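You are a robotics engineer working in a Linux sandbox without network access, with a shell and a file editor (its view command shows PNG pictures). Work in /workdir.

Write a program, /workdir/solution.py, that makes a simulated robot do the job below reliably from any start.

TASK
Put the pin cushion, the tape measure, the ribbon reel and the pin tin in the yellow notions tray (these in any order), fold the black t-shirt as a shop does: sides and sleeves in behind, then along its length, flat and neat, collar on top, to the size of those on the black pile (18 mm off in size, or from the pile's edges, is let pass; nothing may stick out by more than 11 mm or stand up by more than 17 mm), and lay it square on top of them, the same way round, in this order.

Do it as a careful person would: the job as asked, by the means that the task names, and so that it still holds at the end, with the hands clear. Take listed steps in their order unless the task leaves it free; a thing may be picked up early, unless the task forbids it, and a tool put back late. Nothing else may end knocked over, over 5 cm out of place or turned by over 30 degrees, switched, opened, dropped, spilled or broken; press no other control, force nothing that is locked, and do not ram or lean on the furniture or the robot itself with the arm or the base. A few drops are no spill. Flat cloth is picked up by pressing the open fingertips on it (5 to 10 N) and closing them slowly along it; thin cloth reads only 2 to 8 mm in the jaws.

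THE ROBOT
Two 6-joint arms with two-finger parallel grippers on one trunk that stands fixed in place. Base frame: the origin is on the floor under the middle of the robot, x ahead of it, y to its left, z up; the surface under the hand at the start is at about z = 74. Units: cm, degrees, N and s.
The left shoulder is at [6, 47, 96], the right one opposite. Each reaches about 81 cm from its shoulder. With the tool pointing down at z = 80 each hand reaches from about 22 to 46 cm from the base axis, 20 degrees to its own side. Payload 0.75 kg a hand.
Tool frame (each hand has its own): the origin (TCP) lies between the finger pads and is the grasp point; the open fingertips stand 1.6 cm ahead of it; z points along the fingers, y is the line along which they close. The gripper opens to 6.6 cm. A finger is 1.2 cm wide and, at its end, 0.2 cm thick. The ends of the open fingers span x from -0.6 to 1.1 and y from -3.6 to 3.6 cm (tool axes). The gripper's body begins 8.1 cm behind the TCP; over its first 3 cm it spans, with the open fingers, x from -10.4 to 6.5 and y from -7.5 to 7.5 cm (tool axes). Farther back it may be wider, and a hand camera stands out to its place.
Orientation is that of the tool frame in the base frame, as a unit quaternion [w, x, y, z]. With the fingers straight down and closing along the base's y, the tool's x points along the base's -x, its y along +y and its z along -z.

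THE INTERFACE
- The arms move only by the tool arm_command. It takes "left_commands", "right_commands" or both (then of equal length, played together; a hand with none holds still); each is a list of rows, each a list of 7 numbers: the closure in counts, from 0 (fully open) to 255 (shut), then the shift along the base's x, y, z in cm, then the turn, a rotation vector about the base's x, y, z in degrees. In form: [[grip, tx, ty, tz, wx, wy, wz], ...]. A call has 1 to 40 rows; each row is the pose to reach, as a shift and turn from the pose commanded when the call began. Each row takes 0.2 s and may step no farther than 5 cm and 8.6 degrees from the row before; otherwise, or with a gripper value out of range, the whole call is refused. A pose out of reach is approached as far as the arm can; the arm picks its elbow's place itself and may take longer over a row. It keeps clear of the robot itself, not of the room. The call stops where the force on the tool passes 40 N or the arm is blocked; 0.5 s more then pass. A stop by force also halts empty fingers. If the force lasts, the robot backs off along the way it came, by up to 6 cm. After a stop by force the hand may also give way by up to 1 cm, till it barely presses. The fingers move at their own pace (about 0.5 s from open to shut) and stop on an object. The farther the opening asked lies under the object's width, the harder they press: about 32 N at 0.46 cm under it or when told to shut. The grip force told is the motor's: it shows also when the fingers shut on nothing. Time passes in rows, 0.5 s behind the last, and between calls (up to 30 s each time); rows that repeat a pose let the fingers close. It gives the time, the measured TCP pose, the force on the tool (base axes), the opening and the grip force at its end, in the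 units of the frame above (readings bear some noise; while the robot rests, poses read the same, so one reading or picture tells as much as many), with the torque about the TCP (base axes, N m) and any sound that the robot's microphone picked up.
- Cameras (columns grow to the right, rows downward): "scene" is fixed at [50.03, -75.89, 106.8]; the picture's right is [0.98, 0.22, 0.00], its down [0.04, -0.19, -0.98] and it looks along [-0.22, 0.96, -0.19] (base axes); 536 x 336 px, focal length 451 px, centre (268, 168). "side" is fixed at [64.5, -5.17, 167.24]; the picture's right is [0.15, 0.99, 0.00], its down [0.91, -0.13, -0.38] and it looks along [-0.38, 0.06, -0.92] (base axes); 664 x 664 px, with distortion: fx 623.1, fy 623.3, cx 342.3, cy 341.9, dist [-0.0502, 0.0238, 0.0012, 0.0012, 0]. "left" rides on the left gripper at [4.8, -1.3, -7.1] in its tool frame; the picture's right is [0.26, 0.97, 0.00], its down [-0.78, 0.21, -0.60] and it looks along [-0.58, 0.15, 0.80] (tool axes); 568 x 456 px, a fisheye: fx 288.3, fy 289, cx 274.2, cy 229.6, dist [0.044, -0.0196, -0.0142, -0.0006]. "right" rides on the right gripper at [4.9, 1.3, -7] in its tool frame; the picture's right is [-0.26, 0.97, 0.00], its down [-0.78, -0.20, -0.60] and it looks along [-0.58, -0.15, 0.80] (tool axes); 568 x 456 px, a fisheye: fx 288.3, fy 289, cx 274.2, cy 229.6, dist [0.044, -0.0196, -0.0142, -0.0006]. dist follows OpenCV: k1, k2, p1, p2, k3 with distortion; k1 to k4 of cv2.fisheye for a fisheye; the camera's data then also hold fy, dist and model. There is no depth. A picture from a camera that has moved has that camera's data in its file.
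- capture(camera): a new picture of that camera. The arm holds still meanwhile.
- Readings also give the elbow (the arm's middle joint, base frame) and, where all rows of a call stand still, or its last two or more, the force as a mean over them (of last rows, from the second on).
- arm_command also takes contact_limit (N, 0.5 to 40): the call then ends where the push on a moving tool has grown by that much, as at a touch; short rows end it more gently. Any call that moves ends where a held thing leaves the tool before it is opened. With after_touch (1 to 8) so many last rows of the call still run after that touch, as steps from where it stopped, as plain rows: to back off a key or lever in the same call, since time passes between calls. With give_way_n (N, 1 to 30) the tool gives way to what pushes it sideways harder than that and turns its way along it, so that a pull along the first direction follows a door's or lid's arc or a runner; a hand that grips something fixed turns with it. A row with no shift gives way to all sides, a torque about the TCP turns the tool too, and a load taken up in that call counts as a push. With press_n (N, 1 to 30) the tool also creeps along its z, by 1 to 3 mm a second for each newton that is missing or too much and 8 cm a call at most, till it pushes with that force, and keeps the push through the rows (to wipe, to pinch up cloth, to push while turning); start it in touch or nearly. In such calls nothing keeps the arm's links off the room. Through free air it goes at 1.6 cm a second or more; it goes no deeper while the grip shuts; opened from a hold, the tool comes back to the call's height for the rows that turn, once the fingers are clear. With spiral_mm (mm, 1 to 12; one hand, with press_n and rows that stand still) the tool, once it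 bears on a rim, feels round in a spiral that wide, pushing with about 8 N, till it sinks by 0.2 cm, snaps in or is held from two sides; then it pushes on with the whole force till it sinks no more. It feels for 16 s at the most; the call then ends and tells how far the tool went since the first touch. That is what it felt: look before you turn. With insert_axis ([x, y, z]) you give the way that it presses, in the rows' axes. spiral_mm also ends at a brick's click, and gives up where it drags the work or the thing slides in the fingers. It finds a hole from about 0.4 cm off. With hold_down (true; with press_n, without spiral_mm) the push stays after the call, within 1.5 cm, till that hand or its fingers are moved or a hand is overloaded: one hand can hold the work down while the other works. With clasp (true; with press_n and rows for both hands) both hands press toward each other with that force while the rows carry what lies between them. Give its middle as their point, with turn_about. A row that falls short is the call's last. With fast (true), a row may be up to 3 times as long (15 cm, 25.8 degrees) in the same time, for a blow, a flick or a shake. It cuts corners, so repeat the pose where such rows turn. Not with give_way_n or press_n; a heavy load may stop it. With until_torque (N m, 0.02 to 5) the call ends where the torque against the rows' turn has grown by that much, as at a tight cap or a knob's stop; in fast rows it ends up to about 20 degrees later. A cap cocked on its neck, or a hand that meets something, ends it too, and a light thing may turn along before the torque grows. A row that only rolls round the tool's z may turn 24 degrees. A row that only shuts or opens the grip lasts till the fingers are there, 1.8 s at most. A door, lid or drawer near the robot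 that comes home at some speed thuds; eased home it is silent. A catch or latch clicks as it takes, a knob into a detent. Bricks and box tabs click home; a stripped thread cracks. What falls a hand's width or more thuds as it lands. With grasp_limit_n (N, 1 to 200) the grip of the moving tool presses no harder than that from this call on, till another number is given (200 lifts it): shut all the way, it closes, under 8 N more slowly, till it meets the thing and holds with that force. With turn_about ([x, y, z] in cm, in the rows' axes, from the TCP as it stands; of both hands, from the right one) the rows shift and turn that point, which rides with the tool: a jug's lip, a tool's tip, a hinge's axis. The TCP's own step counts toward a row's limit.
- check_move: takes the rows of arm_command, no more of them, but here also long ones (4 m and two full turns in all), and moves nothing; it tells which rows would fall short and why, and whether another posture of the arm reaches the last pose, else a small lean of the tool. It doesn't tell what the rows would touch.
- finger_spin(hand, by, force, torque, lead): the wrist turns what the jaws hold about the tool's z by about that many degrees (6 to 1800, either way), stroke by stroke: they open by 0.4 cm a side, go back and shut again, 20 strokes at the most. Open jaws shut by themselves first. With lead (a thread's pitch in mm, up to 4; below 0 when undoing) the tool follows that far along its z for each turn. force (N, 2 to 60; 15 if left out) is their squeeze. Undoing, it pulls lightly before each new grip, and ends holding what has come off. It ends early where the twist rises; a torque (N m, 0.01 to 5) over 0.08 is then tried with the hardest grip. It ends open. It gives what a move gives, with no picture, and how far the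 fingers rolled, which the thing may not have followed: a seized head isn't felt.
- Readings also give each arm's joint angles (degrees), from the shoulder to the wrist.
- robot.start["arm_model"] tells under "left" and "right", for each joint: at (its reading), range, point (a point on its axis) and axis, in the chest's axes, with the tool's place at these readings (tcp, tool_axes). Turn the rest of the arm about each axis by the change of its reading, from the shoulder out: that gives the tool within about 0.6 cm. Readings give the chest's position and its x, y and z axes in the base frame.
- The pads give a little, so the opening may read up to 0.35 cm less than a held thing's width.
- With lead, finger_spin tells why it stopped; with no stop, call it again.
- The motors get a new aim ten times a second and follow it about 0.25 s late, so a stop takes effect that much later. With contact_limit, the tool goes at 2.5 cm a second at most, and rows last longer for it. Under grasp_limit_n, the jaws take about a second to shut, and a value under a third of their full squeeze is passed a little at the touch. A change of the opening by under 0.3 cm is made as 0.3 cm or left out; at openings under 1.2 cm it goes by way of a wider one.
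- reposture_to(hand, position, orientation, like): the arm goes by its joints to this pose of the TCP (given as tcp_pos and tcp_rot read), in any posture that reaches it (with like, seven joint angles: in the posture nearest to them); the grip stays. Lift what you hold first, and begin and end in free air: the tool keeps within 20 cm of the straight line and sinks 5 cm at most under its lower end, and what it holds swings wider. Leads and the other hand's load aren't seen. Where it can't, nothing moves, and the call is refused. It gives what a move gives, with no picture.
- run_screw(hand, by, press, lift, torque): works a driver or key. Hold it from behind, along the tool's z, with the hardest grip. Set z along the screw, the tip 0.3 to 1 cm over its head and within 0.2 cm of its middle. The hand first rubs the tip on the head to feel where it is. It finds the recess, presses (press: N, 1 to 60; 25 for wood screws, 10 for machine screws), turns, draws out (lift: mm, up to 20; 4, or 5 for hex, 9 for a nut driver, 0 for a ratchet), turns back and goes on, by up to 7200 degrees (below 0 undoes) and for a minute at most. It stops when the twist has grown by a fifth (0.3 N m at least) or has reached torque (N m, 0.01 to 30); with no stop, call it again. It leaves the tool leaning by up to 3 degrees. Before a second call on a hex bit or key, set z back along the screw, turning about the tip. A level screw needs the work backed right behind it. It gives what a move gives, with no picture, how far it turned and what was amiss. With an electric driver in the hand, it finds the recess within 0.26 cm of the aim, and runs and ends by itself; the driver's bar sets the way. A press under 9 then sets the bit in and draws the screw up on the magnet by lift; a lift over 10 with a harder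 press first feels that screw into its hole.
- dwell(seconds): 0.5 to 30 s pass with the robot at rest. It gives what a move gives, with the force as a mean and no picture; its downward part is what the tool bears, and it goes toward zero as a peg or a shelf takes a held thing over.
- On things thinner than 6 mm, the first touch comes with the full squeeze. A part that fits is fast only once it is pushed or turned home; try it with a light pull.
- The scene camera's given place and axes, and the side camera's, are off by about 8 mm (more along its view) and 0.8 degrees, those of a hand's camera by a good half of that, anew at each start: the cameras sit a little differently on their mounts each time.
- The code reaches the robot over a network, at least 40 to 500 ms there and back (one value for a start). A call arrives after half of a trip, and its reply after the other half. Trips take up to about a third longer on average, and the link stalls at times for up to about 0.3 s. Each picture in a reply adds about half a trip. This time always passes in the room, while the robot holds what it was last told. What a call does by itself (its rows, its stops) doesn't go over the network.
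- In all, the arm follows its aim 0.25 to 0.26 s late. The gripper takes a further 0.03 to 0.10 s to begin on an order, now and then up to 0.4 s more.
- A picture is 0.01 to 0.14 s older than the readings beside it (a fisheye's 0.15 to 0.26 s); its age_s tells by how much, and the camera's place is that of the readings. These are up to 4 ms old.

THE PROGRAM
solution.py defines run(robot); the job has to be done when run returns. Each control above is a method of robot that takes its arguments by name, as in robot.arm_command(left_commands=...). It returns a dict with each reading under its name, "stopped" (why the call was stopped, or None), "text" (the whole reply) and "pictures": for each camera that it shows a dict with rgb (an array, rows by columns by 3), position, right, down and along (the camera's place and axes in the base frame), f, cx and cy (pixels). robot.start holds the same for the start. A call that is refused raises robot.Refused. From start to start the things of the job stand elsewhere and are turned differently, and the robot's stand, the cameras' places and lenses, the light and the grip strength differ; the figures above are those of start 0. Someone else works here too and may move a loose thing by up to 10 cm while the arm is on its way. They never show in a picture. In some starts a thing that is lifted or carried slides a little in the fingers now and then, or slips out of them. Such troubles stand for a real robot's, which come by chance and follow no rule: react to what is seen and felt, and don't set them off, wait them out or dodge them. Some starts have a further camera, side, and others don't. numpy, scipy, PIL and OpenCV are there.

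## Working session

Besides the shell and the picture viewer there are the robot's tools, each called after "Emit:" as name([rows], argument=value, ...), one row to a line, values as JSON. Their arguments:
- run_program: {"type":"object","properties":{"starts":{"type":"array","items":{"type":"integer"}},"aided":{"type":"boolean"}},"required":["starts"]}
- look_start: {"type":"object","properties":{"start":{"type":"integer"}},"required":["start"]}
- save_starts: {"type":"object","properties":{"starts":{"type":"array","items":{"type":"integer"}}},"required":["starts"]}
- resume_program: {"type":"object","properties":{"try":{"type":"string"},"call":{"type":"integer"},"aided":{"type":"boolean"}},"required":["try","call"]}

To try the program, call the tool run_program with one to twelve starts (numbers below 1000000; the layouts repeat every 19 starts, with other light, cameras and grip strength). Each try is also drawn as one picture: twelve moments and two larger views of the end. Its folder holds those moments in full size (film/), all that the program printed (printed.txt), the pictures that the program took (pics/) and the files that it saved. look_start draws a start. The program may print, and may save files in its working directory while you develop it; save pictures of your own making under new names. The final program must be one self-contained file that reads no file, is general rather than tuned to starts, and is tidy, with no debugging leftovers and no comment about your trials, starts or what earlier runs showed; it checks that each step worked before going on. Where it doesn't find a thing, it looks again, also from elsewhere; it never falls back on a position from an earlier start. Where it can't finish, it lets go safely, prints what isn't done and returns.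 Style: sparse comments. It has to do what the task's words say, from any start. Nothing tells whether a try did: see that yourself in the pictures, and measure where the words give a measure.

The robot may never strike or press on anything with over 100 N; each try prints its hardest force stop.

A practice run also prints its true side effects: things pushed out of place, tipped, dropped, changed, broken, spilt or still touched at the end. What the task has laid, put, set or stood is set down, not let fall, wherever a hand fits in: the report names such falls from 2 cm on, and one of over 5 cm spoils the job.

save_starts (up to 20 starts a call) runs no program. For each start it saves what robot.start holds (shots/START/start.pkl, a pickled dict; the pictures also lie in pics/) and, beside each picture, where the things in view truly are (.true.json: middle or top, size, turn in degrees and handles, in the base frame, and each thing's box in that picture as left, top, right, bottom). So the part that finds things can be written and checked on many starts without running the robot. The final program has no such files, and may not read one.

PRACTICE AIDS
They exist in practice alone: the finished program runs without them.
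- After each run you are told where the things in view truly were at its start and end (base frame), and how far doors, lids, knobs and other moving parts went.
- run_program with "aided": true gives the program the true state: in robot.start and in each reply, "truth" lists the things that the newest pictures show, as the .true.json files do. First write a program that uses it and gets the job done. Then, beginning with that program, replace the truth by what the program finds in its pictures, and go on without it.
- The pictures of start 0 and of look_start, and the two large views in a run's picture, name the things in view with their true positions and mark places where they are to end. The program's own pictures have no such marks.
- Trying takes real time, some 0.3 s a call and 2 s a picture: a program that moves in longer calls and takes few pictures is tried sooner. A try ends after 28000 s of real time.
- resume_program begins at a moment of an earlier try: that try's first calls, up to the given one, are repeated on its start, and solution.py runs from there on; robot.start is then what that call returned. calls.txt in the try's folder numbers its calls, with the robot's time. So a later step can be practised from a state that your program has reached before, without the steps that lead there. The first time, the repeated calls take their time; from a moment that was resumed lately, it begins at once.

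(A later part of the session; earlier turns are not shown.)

View /workdir/tmp/a.png

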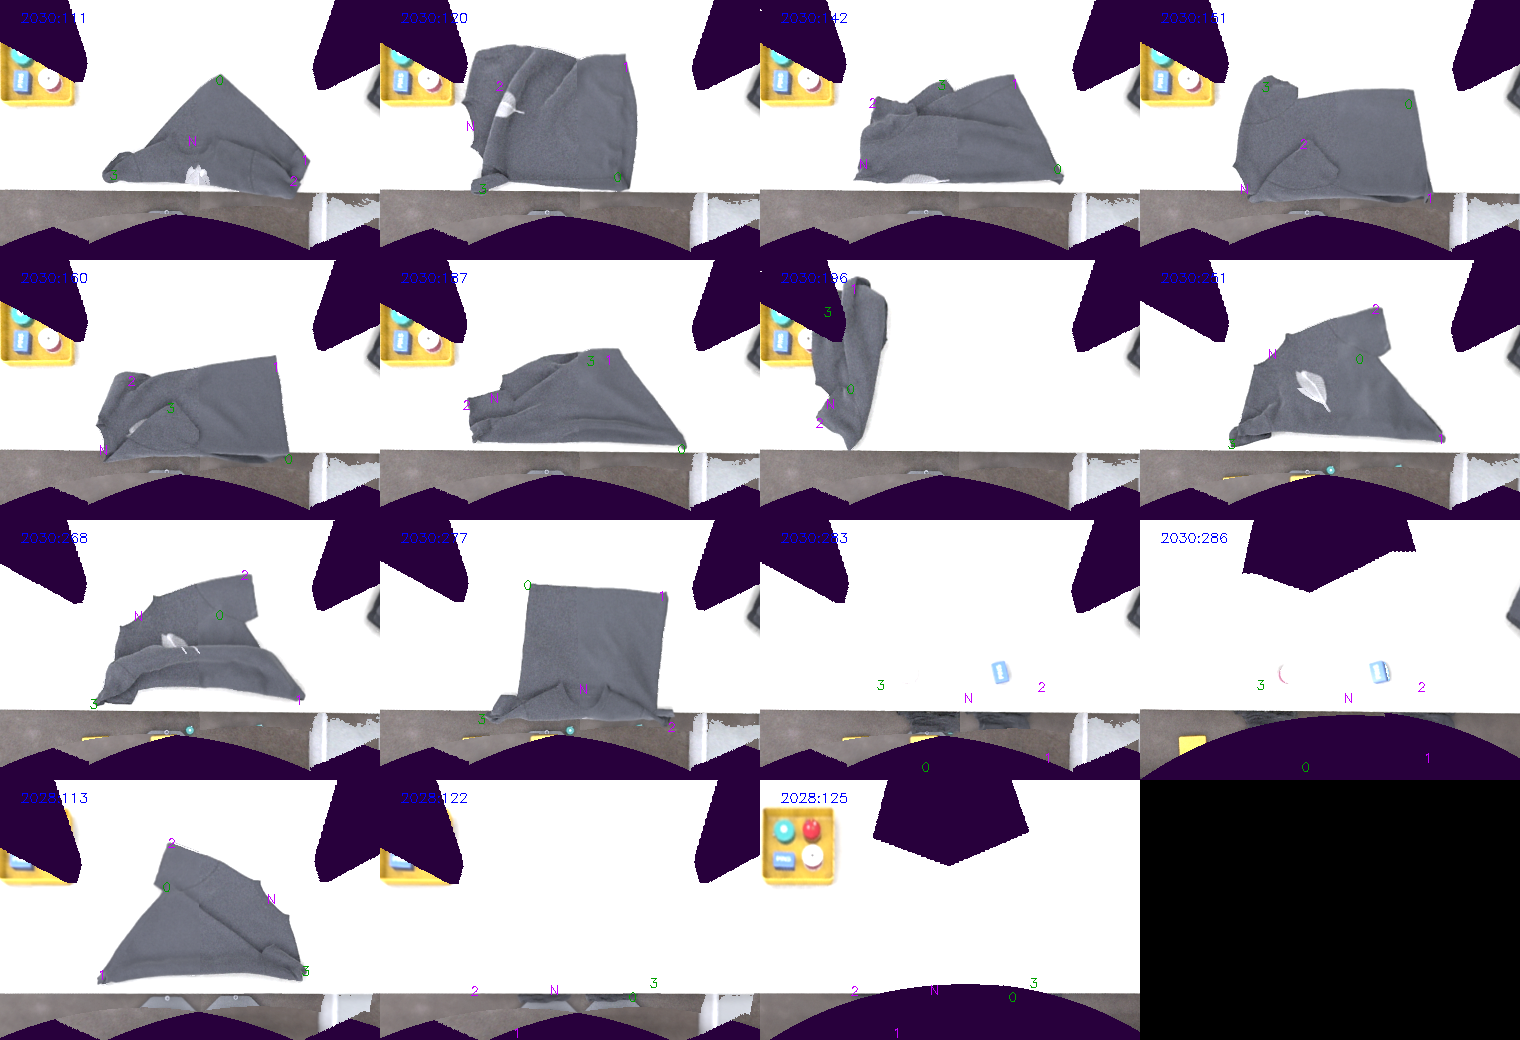

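```bash
cd /workdir; grep -v " pic left\| pic right" runs/048_start2030/log.txt | cut -c1-200 | sed -n '/#188 /,/#252 /p' | grep -v "112.0\]" | head -90;  grep -v " pic left\| pic right" runs/048_start2028/log.txt | cut -c1-200 | sed -n '/#114 /,/#123 /p'
```

```text
[2353] #188 pic side {'own_corners': [[34.4, -25.5, 74.6], [56.7, -7.2, 74.2], [45.5, 28.2, 75.2], [56.4, -2.7, 74.9]], 'neck': [47.2, 21.6, 74.2], 'lies_open': 0.51, 'top_z': 77.4}
[2353] flat? [58.72, 5.32, 10.37] [1.63, 13.29, 17.27] 0.0
[2353] hem? []
[2353] diagonal? {'left': [36.4, 26.6], 'right': [34.9, -26.8]} 24.38 -7.72
[2362] #189 t=371.2 l 14 to [37.7, 25.6, 74.1] tilt 0 err [0.2, 0.2, 0.0] F [-3, 1, 12] w 5.59   
[2362] #189 t=371.2 r 14 to [58.3, -8.0, 74.3] tilt 32 err [0.1, 0.3, 0.8] F [-2, -3, 2] w 5.59   
[2379] #190 t=373.1 l 6 to [37.7, 25.6, 74.4] tilt 0 err [0.1, 0.1, -0.2] F [1, -1, -1] w 0.32 {'grasp_limit_n': 200}  
[2379] #190 t=373.1 r 6 to [58.3, -8.0, 74.6] tilt 32 err [0.2, 0.1, 0.6] F [-2, -2, 0] w 0.05 {'grasp_limit_n': 200}  
[2391] #191 t=374.8 l 5 to [37.7, 25.6, 92.0] tilt 0 err [0.1, 0.1, -0.0] F [1, 0, -2] w 0.3   
[2391] #191 t=374.8 r 5 to [58.3, -8.0, 92.0] tilt 32 err [0.2, 0.2, 0.4] F [1, 0, -2] w 0.05   
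[2449] #192 t=381.4 l 29 to [37.5, 28.0, 76.0] tilt 9 err [0.2, -0.1, -0.3] F [1, 0, 1] w 0.3   
[2449] #192 t=381.4 r 29 to [37.5, -12.0, 76.0] tilt 9 err [-0.2, 0.1, 0.2] F [0, 1, 1] w 0.05   
[2466] #193 t=383.1 l 4 to [37.5, 28.0, 83.0] tilt 9 err [0.2, -0.2, -0.0] F [1, -1, -2] w 4.0   
[2466] #193 t=383.1 r 4 to [37.5, -12.0, 83.0] tilt 9 err [-0.1, 0.2, 0.4] F [0, 0, -1] w 3.97   
[2466] STEP
[2474] #197 pic side {'own_corners': [[49.5, 27.2, 74.3], [74.4, 26.5, 75.7], [41.0, 35.0, 74.1], [68.8, 32.9, 76.8]], 'neck': [45.7, 32.4, 74.2], 'lies_open': 0.29, 'top_z': 79.4}
[2474] hem? []
[2474] diagonal? {'left': [42.4, 35.6], 'right': [38.5, 23.9]} 36.81 5.79
[2476] #198 t=388.6 r 6 to [34.0, -32.0, 104.0] tilt 0 err [-0.1, 0.3, 0.6] F [3, 1, 2] w 6.59   
[2479] #199 t=390.9 l 8 to [52.7, 27.6, 103.0] tilt 0 err [0.1, 0.1, -0.1] F [-5, 3, -1] w 6.59   
[2491] #201 t=394.3 l 12 to [71.7, 32.4, 74.4] tilt 38 err [0.6, -0.5, 0.8] F [-5, 1, 5] w 5.54   
[2523] #202 t=396.2 l 6 to [71.7, 32.4, 74.7] tilt 38 err [0.7, -0.0, 0.4] F [6, -1, 3] w 0.7 {'grasp_limit_n': 200}  
[2523] STEP
[2653] #203 t=404.9 l 40 to [41.0, 48.8, 91.0] tilt 14 err [-0.0, -0.1, -0.7] F [0, 0, -2] w 0.7   
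[2653] #203 t=404.9 r 40 to [44.0, -5.0, 104.0] tilt 13 err [-0.1, 0.2, 0.4] F [-4, -4, -3] w 6.59   
[2664] #204 t=405.8 l 1 to [41.0, 48.8, 91.0] tilt 14 err [-0.0, -0.1, -0.7] F [0, 0, -2] w 0.7   
[2664] #204 t=405.8 r 1 to [44.0, -5.0, 104.0] tilt 13 err [-0.1, 0.2, 0.3] F [1, 2, 1] w 6.59   
[2683] #206 t=407.6 r 4 to [43.4, -0.5, 108.0] tilt 25 err [-0.2, 0.4, 0.3] F [1, 1, 0] w 6.59   
[2699] #208 t=409.1 r 3 to [43.0, 2.4, 108.0] tilt 31 err [-0.1, 0.5, 0.3] F [4, 6, 3] w 6.59   
[2716] #210 t=410.9 r 4 to [42.3, 6.9, 108.0] tilt 38 err [-0.3, 0.3, 0.4] F [-2, -2, -1] w 6.59   
[2716] SLIP the shirt's lowest point could not be pinched
[2716] STEP
[2803] #211 t=419.6 l 40 to [41.0, 48.8, 91.0] tilt 14 err [-0.2, -0.0, -0.5] F [-1, 1, -2] w 0.65   
[2803] #211 t=419.6 r 40 to [44.0, -5.0, 104.0] tilt 13 err [-0.1, -0.0, 0.2] F [-4, -3, -2] w 6.59   
[2812] #212 t=420.7 l 2 to [41.0, 48.8, 91.0] tilt 14 err [-0.2, 0.0, -0.5] F [-1, 0, -3] w 0.65   
[2812] #212 t=420.7 r 2 to [44.0, -5.0, 104.0] tilt 13 err [-0.1, 0.0, 0.3] F [-3, -3, -2] w 6.59   
[2827] #214 t=422.5 r 4 to [43.4, -0.5, 108.0] tilt 25 err [-0.2, 0.2, 0.6] F [0, 0, -1] w 6.59   
[2858] #216 t=424.0 r 3 to [43.0, 2.4, 108.0] tilt 31 err [-0.3, 0.3, 0.3] F [3, 4, 1] w 6.59   
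[2879] #218 t=425.8 r 4 to [42.3, 6.9, 108.0] tilt 38 err [-0.1, 0.2, 0.4] F [-2, -5, -2] w 6.59   
[2879] SLIP the shirt's lowest point could not be pinched
[2879] STEP
[3035] #219 t=434.6 l 40 to [41.0, 48.8, 91.0] tilt 14 err [-0.0, -0.1, -0.4] F [0, 1, -1] w 0.62   
[3035] #219 t=434.6 r 40 to [44.0, -5.0, 104.0] tilt 13 err [0.2, 0.1, 0.3] F [-3, -5, -3] w 6.59   
[3051] #220 t=435.7 l 2 to [41.0, 48.8, 91.0] tilt 14 err [-0.1, -0.0, -0.5] F [0, 0, -2] w 0.62   
[3051] #220 t=435.7 r 2 to [44.0, -5.0, 104.0] tilt 13 err [0.2, 0.1, 0.4] F [-4, -4, -2] w 6.59   
[3069] #222 t=437.5 r 4 to [43.4, -0.5, 108.0] tilt 25 err [-0.2, 0.4, 0.8] F [-1, 0, -1] w 6.59   
[3080] #224 t=439.1 r 3 to [43.0, 2.4, 108.0] tilt 31 err [-0.0, 0.2, 0.2] F [4, 6, 3] w 6.59   
[3093] #226 t=440.8 r 4 to [42.3, 6.9, 108.0] tilt 38 err [-0.2, 0.1, 0.7] F [-1, -2, -1] w 6.59   
[3093] SLIP the shirt's lowest point could not be pinched
[3093] STEP
[3193] #227 t=449.5 l 40 to [41.0, 48.8, 91.0] tilt 14 err [-0.1, -0.2, -0.3] F [1, 2, -1] w 0.62   
[3193] #227 t=449.5 r 40 to [44.0, -5.0, 104.0] tilt 13 err [-0.1, 0.2, 0.4] F [-4, -3, -2] w 6.59   
[3211] #228 t=450.6 l 2 to [41.0, 48.8, 91.0] tilt 14 err [-0.2, -0.1, -0.5] F [0, 0, -1] w 0.62   
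[3211] #228 t=450.6 r 2 to [44.0, -5.0, 104.0] tilt 13 err [-0.0, 0.3, 0.4] F [-3, -4, -2] w 6.59   
[3240] #230 t=452.4 r 4 to [43.4, -0.5, 108.0] tilt 25 err [-0.2, 0.5, 0.2] F [2, 3, 1] w 6.59   
[3265] #232 t=453.9 r 3 to [43.0, 2.4, 108.0] tilt 31 err [-0.2, 0.3, 0.0] F [4, 6, 3] w 6.59   
[3290] #234 t=455.8 r 4 to [42.3, 6.9, 108.0] tilt 38 err [-0.1, 0.5, 0.4] F [1, 1, 1] w 6.59   
[3290] SLIP the shirt's lowest point could not be pinched
[3290] STEP
[3369] #235 t=464.5 l 40 to [41.0, 48.8, 91.0] tilt 14 err [0.0, -0.0, -0.6] F [0, 0, -1] w 0.43   
[3369] #235 t=464.5 r 40 to [44.0, -5.0, 104.0] tilt 13 err [-0.2, 0.1, 0.3] F [-4, -4, -2] w 6.59   
[3378] #236 t=465.6 l 2 to [41.0, 48.8, 91.0] tilt 14 err [-0.0, -0.0, -0.6] F [0, 0, -1] w 0.43   
[3378] #236 t=465.6 r 2 to [44.0, -5.0, 104.0] tilt 13 err [-0.2, 0.1, 0.3] F [-4, -4, -2] w 6.59   
[3381] LOWEST right [45.4, 7.1]
[3385] #238 pic side {'own_corners': [[41.4, 25.2, 74.6], [44.7, 7.5, 74.3], [34.2, 13.6, 74.2], [38.8, 48.8, 92.6]], 'neck': [38.7, 41.1, 74.2], 'lies_open': 0.29, 'top_z': 94.2}
[3414] #239 t=470.0 r 15 to [45.2, 8.6, 74.3] tilt 35 err [-0.0, 0.5, 0.9] F [-2, -1, 1] w 5.7   
[3428] #240 t=471.9 r 6 to [45.2, 8.6, 74.6] tilt 35 err [-0.0, 0.5, 0.6] F [-2, -1, 0] w 0.19 {'grasp_limit_n': 200}  
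[3428] SPAN 44.68
[3505] #241 t=480.2 r 38 to [41.0, -48.8, 91.0] tilt 14 err [-0.1, 0.1, 0.1] F [0, 1, 1] w 0.19   
[3505] #241 t=480.2 l 38 to [44.0, 5.0, 104.0] tilt 13 err [0.2, -0.0, -0.0] F [-4, 5, -2] w 6.59   
[3508] LOWEST left [52.6, 0.5]
[3511] #243 pic side {'own_corners': [[42.7, -30.9, 74.2], [41.2, -48.1, 90.8], [51.9, -22.6, 75.3], [50.0, 0.1, 75.7]], 'neck': [46.6, -9.1, 76.1], 'lies_open': 0.35, 'top_z': 92.6}
[3550] #244 t=484.5 l 15 to [52.3, -1.0, 74.3] tilt 32 err [0.5, -0.3, 0.6] F [-4, 4, 6] w 5.56   
[3586] #245 t=486.9 l 6 to [52.3, -1.0, 74.6] tilt 32 err [0.5, -0.5, 0.4] F [0, -1, 4] w 0.27 {'grasp_limit_n': 200}  
[3586] SPAN 53.18
[3612] #246 t=488.6 l 5 to [52.3, -1.0, 92.0] tilt 32 err [0.2, -0.3, -0.7] F [1, -2, -2] w 0.27   
[3612] #246 t=488.6 r 5 to [41.0, -48.8, 92.0] tilt 14 err [-0.1, 0.1, 0.4] F [0, 1, -3] w 0.19   
[3676] #247 t=495.8 l 31 to [37.5, 26.6, 76.0] tilt 9 err [0.0, -0.1, -0.3] F [0, 0, 1] w 0.27   
[3676] #247 t=495.8 r 31 to [37.5, -26.6, 76.0] tilt 9 err [-0.3, -0.2, 0.2] F [0, 0, 0] w 0.19   
[3687] #248 t=497.3 l 3 to [37.5, 26.6, 83.0] tilt 9 err [0.2, -0.1, -0.1] F [0, 0, -2] w 3.97   
[3687] #248 t=497.3 r 3 to [37.5, -26.6, 83.0] tilt 9 err [-0.1, 0.1, 0.4] F [0, -1, -2] w 3.97   
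[3687] STEP
[3695] #252 pic side {'own_corners': [[57.1, -5.1, 74.2], [37.0, -25.2, 74.3], [69.4, -8.9, 75.1], [35.8, 27.1, 74.3]], 'neck': [58.2, 17.1, 74.2], 'lies_open': 0.61, 'top_z': 77.8}
[ 793] #114 pic side {'own_corners': [[55.0, 8.2, 76.0], [32.9, 24.6, 74.1], [65.9, 6.9, 74.6], [34.1, -26.6, 75.1]], 'neck': [51.9, -17.7, 74.2], 'lies_open': 0.59, 'top_z': 77.5}
[ 793] flat? [58.25, -12.48, -33.31] [1.44, 12.88, 17.28] 0.0
[ 793] hem? []
[ 793] diagonal? {'left': [31.15, 25.4], 'right': [33.85, -26.8]} 33.84 6.66
[ 805] #115 t=209.6 l 15 to [64.5, 7.0, 74.4] tilt 42 err [0.5, -0.1, 1.0] F [-5, 2, 4] w 5.53   
[ 805] #115 t=209.6 r 15 to [34.1, -25.2, 74.1] tilt 0 err [0.0, -0.1, 0.1] F [-1, -1, 2] w 5.7   
[ 839] #116 t=211.6 l 6 to [64.5, 7.0, 74.7] tilt 42 err [0.3, -0.5, 0.7] F [-1, 0, 2] w 0.31 {'grasp_limit_n': 200}  
[ 839] #116 t=211.6 r 6 to [34.1, -25.2, 74.4] tilt 0 err [-0.1, -0.2, 0.0] F [1, -1, -2] w 0.44 {'grasp_limit_n': 200}  
[ 864] #117 t=213.4 l 5 to [64.5, 7.0, 92.0] tilt 42 err [0.1, -0.3, -0.2] F [0, 0, -1] w 0.31   
[ 864] #117 t=213.4 r 5 to [34.1, -25.2, 92.0] tilt 0 err [0.1, 0.0, 0.2] F [1, 0, -2] w 0.43   
[ 950] #118 t=220.3 l 30 to [27.2, 22.5, 76.0] tilt 9 err [0.1, -0.0, 0.1] F [0, -2, 2] w 0.3   
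[ 950] #118 t=220.3 r 30 to [27.2, -22.5, 76.0] tilt 9 err [0.3, 0.1, 0.2] F [1, 2, 1] w 0.43   
[ 987] #119 t=221.9 l 3 to [27.2, 22.5, 83.0] tilt 9 err [0.1, -0.0, 0.1] F [1, 0, -2] w 4.0   
[ 987] #119 t=221.9 r 3 to [27.2, -22.5, 83.0] tilt 9 err [0.3, 0.0, 0.3] F [0, 0, -2] w 4.03   
[ 987] STEP
[1046] #120 t=224.7 l 10 to [35.8, 14.0, 112.0] tilt 0 err [-0.0, -0.1, 0.0] F [-4, 4, -4] w 6.6   
[1046] #120 t=224.7 r 10 to [35.8, -14.0, 112.0] tilt 0 err [0.1, 0.0, 0.1] F [-3, -4, -3] w 6.6   
[1088] #123 t=227.9 l 7 to [35.8, 34.0, 112.0] tilt 0 err [-0.0, -0.1, 0.2] F [2, -2, 2] w 6.6   
```

```bash
cd /workdir; H=190 C=8 python tmp/seq.py 048_start2014 048_start2016 048_start2017 048_start2019 048_start2021 048_start2023 048_start2031 048_start2032; for s in 2014 2016 2017 2019 2021 2023 2031 2032; do echo $s $(grep "^\[ *[0-9]*\] table" runs/048_start$s/log.txt | cut -c8-20) $(grep -o "SPAN.*\|FLAT\|SLIP.*\|l [0-9]* to \[[0-9.]*, [0-9.]*, 76.0\]" runs/048_start$s/log.txt | tr '\n' ';'); done
```

```text
2014 table 18.75 4 SPAN 39.11;SPAN 45.85;SPAN 48.92;l 28 to [26.5, 24.5, 76.0];SLIP the shirt slipped from the fingers;SPAN 50.64;l 28 to [26.5, 25.3, 76.0];SPAN 51.65;l 31 to [26.5, 25.8, 76.0];l 32 to [26.5, 24.8, 76.0];FLAT;
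2016 table 23.5 45 SPAN 40.98;SPAN 47.95;l 29 to [27.0, 24.0, 76.0];l 30 to [31.5, 26.3, 76.0];SPAN 42.05;SPAN 49.45;l 29 to [27.0, 24.7, 76.0];l 30 to [31.5, 7.8, 76.0];SPAN 50.74;l 29 to [27.0, 25.4, 76.0];l 33 to [26.5, 23.2, 76.0];FLAT;SLIP the shirt does not lie neatly on the pile;SPAN 30.5;SPAN 55.6;l 29 to [27.0, 27.8, 76.0];
2017 table 24.0 38 SPAN 38.6;SPAN 49.8;l 28 to [27.5, 24.9, 76.0];l 30 to [26.5, 23.3, 76.0];FLAT;
2019 table 28.75 4 SPAN 39.1;SPAN 50.55;l 29 to [32.2, 25.3, 76.0];l 29 to [27.2, 24.4, 76.0];FLAT;
2021 table 29.5 43 SPAN 43.26;SPAN 53.74;l 29 to [33.0, 26.9, 76.0];l 29 to [28.0, 24.4, 76.0];FLAT;
2023 table 24.25 4 SPAN 40.63;SPAN 50.03;l 29 to [27.8, 25.0, 76.0];FLAT;SLIP the shirt is not folded to size;SPAN 28.99;SPAN 54.34;l 28 to [27.8, 27.2, 76.0];l 30 to [26.5, 21.9, 76.0];SPAN 40.27;SPAN 46.55;SPAN 54.86;l 28 to [27.8, 27.4, 76.0];l 29 to [26.5, 24.9, 76.0];FLAT;
2031 table 30.0 45 SPAN 38.94;SPAN 48.4;l 31 to [33.5, 24.2, 76.0];SLIP the shirt slipped from the fingers;SPAN 55.09;l 30 to [33.5, 27.5, 76.0];l 29 to [28.5, 24.4, 76.0];FLAT;SLIP the shirt does not lie neatly on the pile;
2032 table 24.25 4 SPAN 39.01;SPAN 51.31;l 28 to [27.8, 25.7, 76.0];l 30 to [26.5, 24.5, 76.0];FLAT;
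```

View /workdir/tmp/a.png

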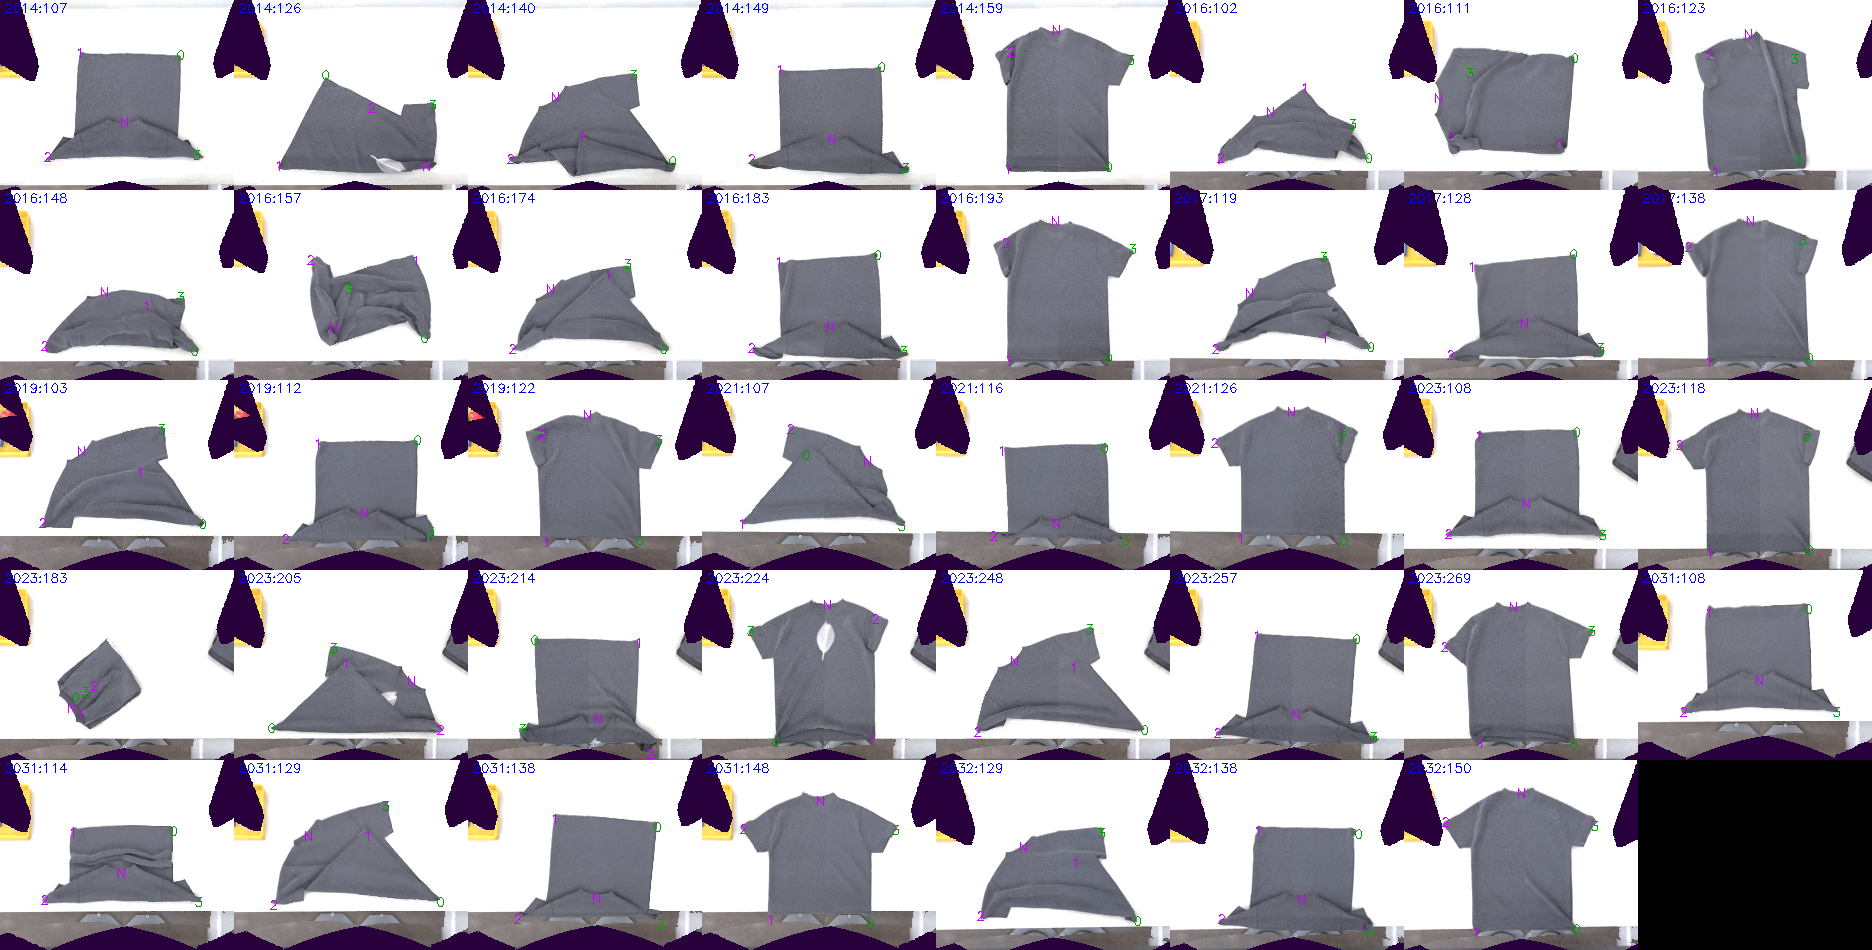

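```bash
cd /workdir; cat tmp/top.py; python tmp/top.py 048; grep -h "STRIP\|COLLAR\|BUNDLE\|TAKE\|TAUT\|ONPILE\|SIDES\|CORNER\|HEM" runs/048_start2017/log.txt runs/048_start2019/log.txt runs/048_start2032/log.txt | cut -c1-250
```

```text
"""top.py RUN... : right-hand picture before each ONPILE, rectified in the top slab's frame, with truth; below it the scene view"""
import sys,pickle,glob,json,re,numpy as np
exec("".join(open("dev/"+f).read() for f in ["a_motion.py","b_vision.py"]))
from PIL import Image
def recs(f):
    out=[]
    with open(f,'rb') as fh:
        while True:
            try: out.append(pickle.load(fh))
            except EOFError: return out
def nums(d,cam): return sorted(glob.glob(d+'/pics/*_%s.png'%cam),key=lambda f:int(f.split('/')[-1].split('_')[0]))
tiles=[]
for d in sum([sorted(glob.glob('runs/'+a+'*')) for a in sys.argv[1:]],[]):
    shots=recs(d+'/shots.pkl'); e,cl=recs(d+'/calib.pkl')[-1]
    L=open(d+'/log.txt').read().split('\n')
    sh=[s for s in shots if s[1]=='right']; F=dict((s[0],(s,f)) for s,f in zip(sh[::-1],nums(d,'right')[::-1]))
    for i,l in enumerate(L):
        if 'ONPILE' not in l: continue
        n=int(re.search(r'#(\d+) pic right',[x for x in L[:i] if 'pic right' in x][-1])[1]); s,f=F[n]
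        t=s[4] or []; sl=sorted([x for x in t if 'folded' in x['name']],key=lambda x:x['centre'][2]); sh_=[x for x in t if x['name']=='black t-shirt']
        if not sl or sl[-1]['centre'][2]<78.5:
            for s2 in shots[::-1]:
                sl=[x for x in s2[4] or [] if 'folded' in x['name'] and x['centre'][2]>78.5]
                if sl and s2[0]<n: break
        if sl: yaw=sl[-1]['yaw']+90; c=np.array(sl[-1]['centre'][:2])
        else:
            v=eval(re.search(r'TOP (\[.*?\])',[x for x in L[:i] if ' TOP ' in x][-1])[1]); c,yaw=np.array(v[:2]),v[2]
        p=Picture({**s[2],'rgb':np.array(Image.open(f).convert('RGB'))},s[1],*s[3]); p.correct(e[s[1]]); S=14
        g=np.stack(np.meshgrid(np.arange(16,-16,-1/S),np.arange(15,-15,-1/S),indexing='ij'),-1)
        uv=p.pixels(np.dstack([c+turned(g,yaw),np.full(g.shape[:2],81.3)])).astype(np.float32)
        im=cv2.remap(p.rgb,uv,None,cv2.INTER_CUBIC).astype(float); m=np.median(im[100:-100,80:-80]); im=np.clip(110*(im/m)**1.2,0,255).astype(np.uint8).copy()
        px=lambda q:(int((15-q[1])*S),int((16-q[0])*S))
        cv2.rectangle(im,px((11.6,10.2)),px((-11.6,-10.2)),(0,255,0),1); cv2.rectangle(im,px((13.4,12)),px((-13.4,-12)),(255,0,0),1)
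        loc=lambda q:turned(np.array(q[:2])-c,-yaw); top=0
        if sh_:
            h=sh_[0]; top=h['top_z']
            for q in h['corners']: cv2.circle(im,px(loc(q)),3,(255,255,0),-1)
            for q in h['own_corners']: cv2.circle(im,px(loc(q)),3,(0,255,255),-1)
            cv2.circle(im,px(loc(h['neck'])),3,(255,0,255),-1)
            print(d[9:],s[0],'corners',[loc(q).round(1).tolist() for q in h['corners']],'hem',[loc(q).round(1).tolist() for q in h['own_corners'][:2]],'neck',loc(h['neck']).round(1),'mean',loc(h['centre']).round(1),'top',top)
        cv2.putText(im,'%s top %.1f'%(d[5:],top),(3,14),0,0.5,(0,0,255),1)
        k=int(f.split('/')[-1].split('_')[0]); sc=[x for x in nums(d,'scene') if int(x.split('/')[-1].split('_')[0])>k]
        low=np.zeros((280,im.shape[1],3),np.uint8)
        if sc:
            j=json.load(open(sc[0][:-4]+'.json')); j=j.get('camera',j); q=np.array([j['right'],j['down'],j['along']])@(np.r_[c,80]-j['position']); u,v=j['f']*q[:2]/q[2]+[j['cx'],j['cy']]; w=17*j['f']/q[2]
            low=np.array(Image.open(sc[0]).convert('RGB').crop((u-w,v-w*2/3,u+w,v+w*2/3)).resize(low.shape[1::-1],Image.BICUBIC)); low=(255*(low/255.)**0.6).astype(np.uint8)
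        tiles.append(np.vstack([im,low]))
n=min(int(__import__('os').environ.get('C',4)),len(tiles)); tiles+=[0*tiles[0]]*(-len(tiles)%n)
Image.fromarray(np.vstack([np.hstack(tiles[i:i+n]) for i in range(0,len(tiles),n)])).save('tmp/a.png')
start2014 284 corners [[-12.0, 10.1], [-9.9, -12.6], [10.9, -8.5], [8.4, 10.8]] hem [[7.2, 2.6], [8.6, -6.7]] neck [10.7 -0.6] mean [-1.8 -0.9] top 83.2
start2016 324 corners [[-16.0, -3.0], [9.5, -9.3], [11.1, 11.4], [-14.7, 12.6]] hem [[11.1, 3.6], [5.3, -10.6]] neck [ 0.4 12.1] mean [-4.2  3.9] top 84.7
start2017 258 corners [[-11.2, 11.4], [-10.4, -11.0], [9.6, -10.3], [9.8, 11.2]] hem [[9.0, 3.6], [7.6, -5.1]] neck [11.5 -1.6] mean [-1.2  0.1] top 83.4
start2019 239 corners [[-12.7, 11.1], [-11.1, -11.7], [9.1, -11.1], [9.8, 10.6]] hem [[8.2, 5.8], [7.2, -7.2]] neck [10.6 -1.5] mean [-2.  -0.4] top 83.1
start2021 248 corners [[-11.8, -10.3], [10.4, -9.2], [10.5, 9.6], [-11.0, 12.3]] hem [[10.5, 3.1], [10.1, -3.7]] neck [9.8 1.5] mean [-1.5  0.5] top 84.0
start2023 381 corners [[-11.5, 10.0], [-9.1, -12.1], [10.7, -10.6], [9.9, 10.4]] hem [[10.8, 2.6], [11.2, -5.2]] neck [11.2 -1. ] mean [-0.3 -0.5] top 83.1
start2031 274 corners [[-16.4, 4.4], [-9.5, -15.5], [9.8, -11.3], [9.9, 6.8]] hem [[4.0, 10.5], [8.9, -6.0]] neck [ -1.7 -12.6] mean [-4.8 -3.9] top 84.2
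start2032 275 corners [[-11.3, -9.9], [10.0, -10.2], [10.3, 10.3], [-12.0, 11.1]] hem [[8.9, 2.3], [10.0, -5.0]] neck [11.5 -0.9] mean [-1.5  0.2] top 83.2
[1289] SIDES [9.7, 9.8, 10.2, 10.2, 10.3, 10.3, 10.4, 10.5]
[1392] SIDES [9.5, 10.0, 10.0, 10.2, 10.4, 10.1, 10.3, 10.3]
[1431] HEM [27.75, -0.8] 1.81 15.95 17.35
[1431] CORNER left [2.49, 17.13]
[1484] CORNER left [-0.18, 8.51]
[1484] CORNER left [-0.18, 8.51]
[1484] CORNER right [3.47, -18.31]
[1538] CORNER right [-0.46, -9.79]
[1538] CORNER right [-0.46, -9.79]
[1538] STRIP [51.01, -0.13] 2.88 48.97 20.76 {'left': -24.41, 'right': -24.33} [[10.4, 10.6, 10.8, 10.7, 10.9, 10.5, 10.4, 10.3, 10.1, 9.8, 9.4], [10.4, 10.8, 10.6, 10.7, 10.8, 10.6, 10.4, 10.2, 10.3, 10.1, 9.6]]
[1634] COLLAR end 38.36 38.16 -11.2 9.4 [62.15, -0.47]
[1693] BUNDLE [51.82, -1.16] 1.46 24.9 21.16 11.04
[1902] BUNDLE [43.67, 8.45] 12.69 25.07 21.29 10.98
[1977] BUNDLE [66.74, 0.19] 2.51 26.35 21.29 10.93
[2147] BUNDLE [66.83, 0.17] 2.63 26.2 21.29 10.99
[2174] TAKE -12 [[-8.3, 6.58], [-8.3, -6.67]] [0.83, 0.48]
[2212] TAUT 10.45 9.4
[2592] ONPILE [-0.25, 0.37] 1.21 [22.63, 21.93] 0.79 [-2.68, -0.66]
[1211] SIDES [10.0, 10.6, 10.6, 10.6, 10.5, 10.5, 10.2, 10.2]
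[1350] SIDES [9.8, 9.8, 9.8, 9.8, 9.6, 9.6, 9.6, 9.9]
[1398] HEM [31.3, -2.05] 5.22 15.05 18.25
[1398] CORNER left [4.11, 16.95]
[1451] CORNER left [0.38, 9.15]
[1451] CORNER left [0.38, 9.15]
[1451] CORNER right [2.52, -16.95]
[1504] CORNER right [0.13, -10.1]
[1504] CORNER right [0.13, -10.1]
[1504] STRIP [54.79, 0.02] 5.06 48.48 20.95 {'left': -23.81, 'right': -24.07} [[10.4, 10.8, 11.1, 10.9, 10.9, 10.7, 10.4, 10.2, 9.9, 9.7, 9.5], [10.7, 10.9, 10.9, 10.6, 10.5, 10.5, 10.4, 10.3, 10.3, 10.2, 10.5]]
[1624] COLLAR end 37.68 36.88 -9.8 11.8 [60.65, 1.54]
[1689] BUNDLE [50.3, 1.04] 4.03 25.12 21.71 11.22
[1868] BUNDLE [43.14, 8.7] -1.49 25.74 21.97 11.14
[1938] BUNDLE [66.02, 0.47] -0.85 26.39 21.84 11.16
[2109] BUNDLE [66.03, 0.49] -0.7 26.38 21.81 11.13
[2132] TAKE -6 [[-8.39, 6.96], [-8.39, -6.85]] [0.62, 0.62]
[2176] TAUT 10.71 9.5
[2557] ONPILE [-0.19, 0.08] 1.33 [21.11, 22.25] 0.67 [-2.42, -1.28]
[1372] SIDES [8.9, 9.3, 9.3, 9.3, 9.6, 9.6, 9.7, 9.7]
[1461] SIDES [9.7, 9.6, 9.6, 9.6, 9.6, 9.6, 9.5, 9.5]
[1499] HEM [27.4, 1.21] -2.15 17.45 15.25
[1499] CORNER left [4.04, 16.25]
[1585] CORNER left [0.1, 9.2]
[1585] CORNER left [0.1, 9.2]
[1585] CORNER right [3.53, -17.99]
[1668] CORNER right [0.21, -9.71]
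[1668] CORNER right [0.21, -9.71]
[1668] STRIP [51.52, 0.32] -1.6 49.28 19.56 {'left': -24.36, 'right': -24.53} [[9.6, 9.8, 10.0, 9.8, 9.7, 9.9, 10.1, 10.0, 9.9, 9.8, 9.7], [9.4, 9.8, 9.6, 10.0, 10.1, 10.2, 9.7, 9.8, 9.6, 9.8, 9.9]]
[1758] COLLAR end 38.58 37.58 -10.2 9.0 [61.55, -0.56]
[1849] BUNDLE [52.0, -0.42] -0.11 25.21 19.93 10.21
[2054] BUNDLE [44.44, 8.15] -7.2 25.75 20.43 10.48
[2114] BUNDLE [67.0, 0.08] 0.14 26.44 20.17 10.32
[2337] BUNDLE [67.0, 0.08] 0.06 26.42 20.21 10.31
[2361] TAKE -12 [[-8.41, 6.27], [-8.41, -6.03]] [0.66, 0.73]
[2428] TAUT 9.91 9.01
[2884] ONPILE [-0.25, 0.48] -0.55 [23.2, 20.72] 0.79 [-2.06, 0.42]
```

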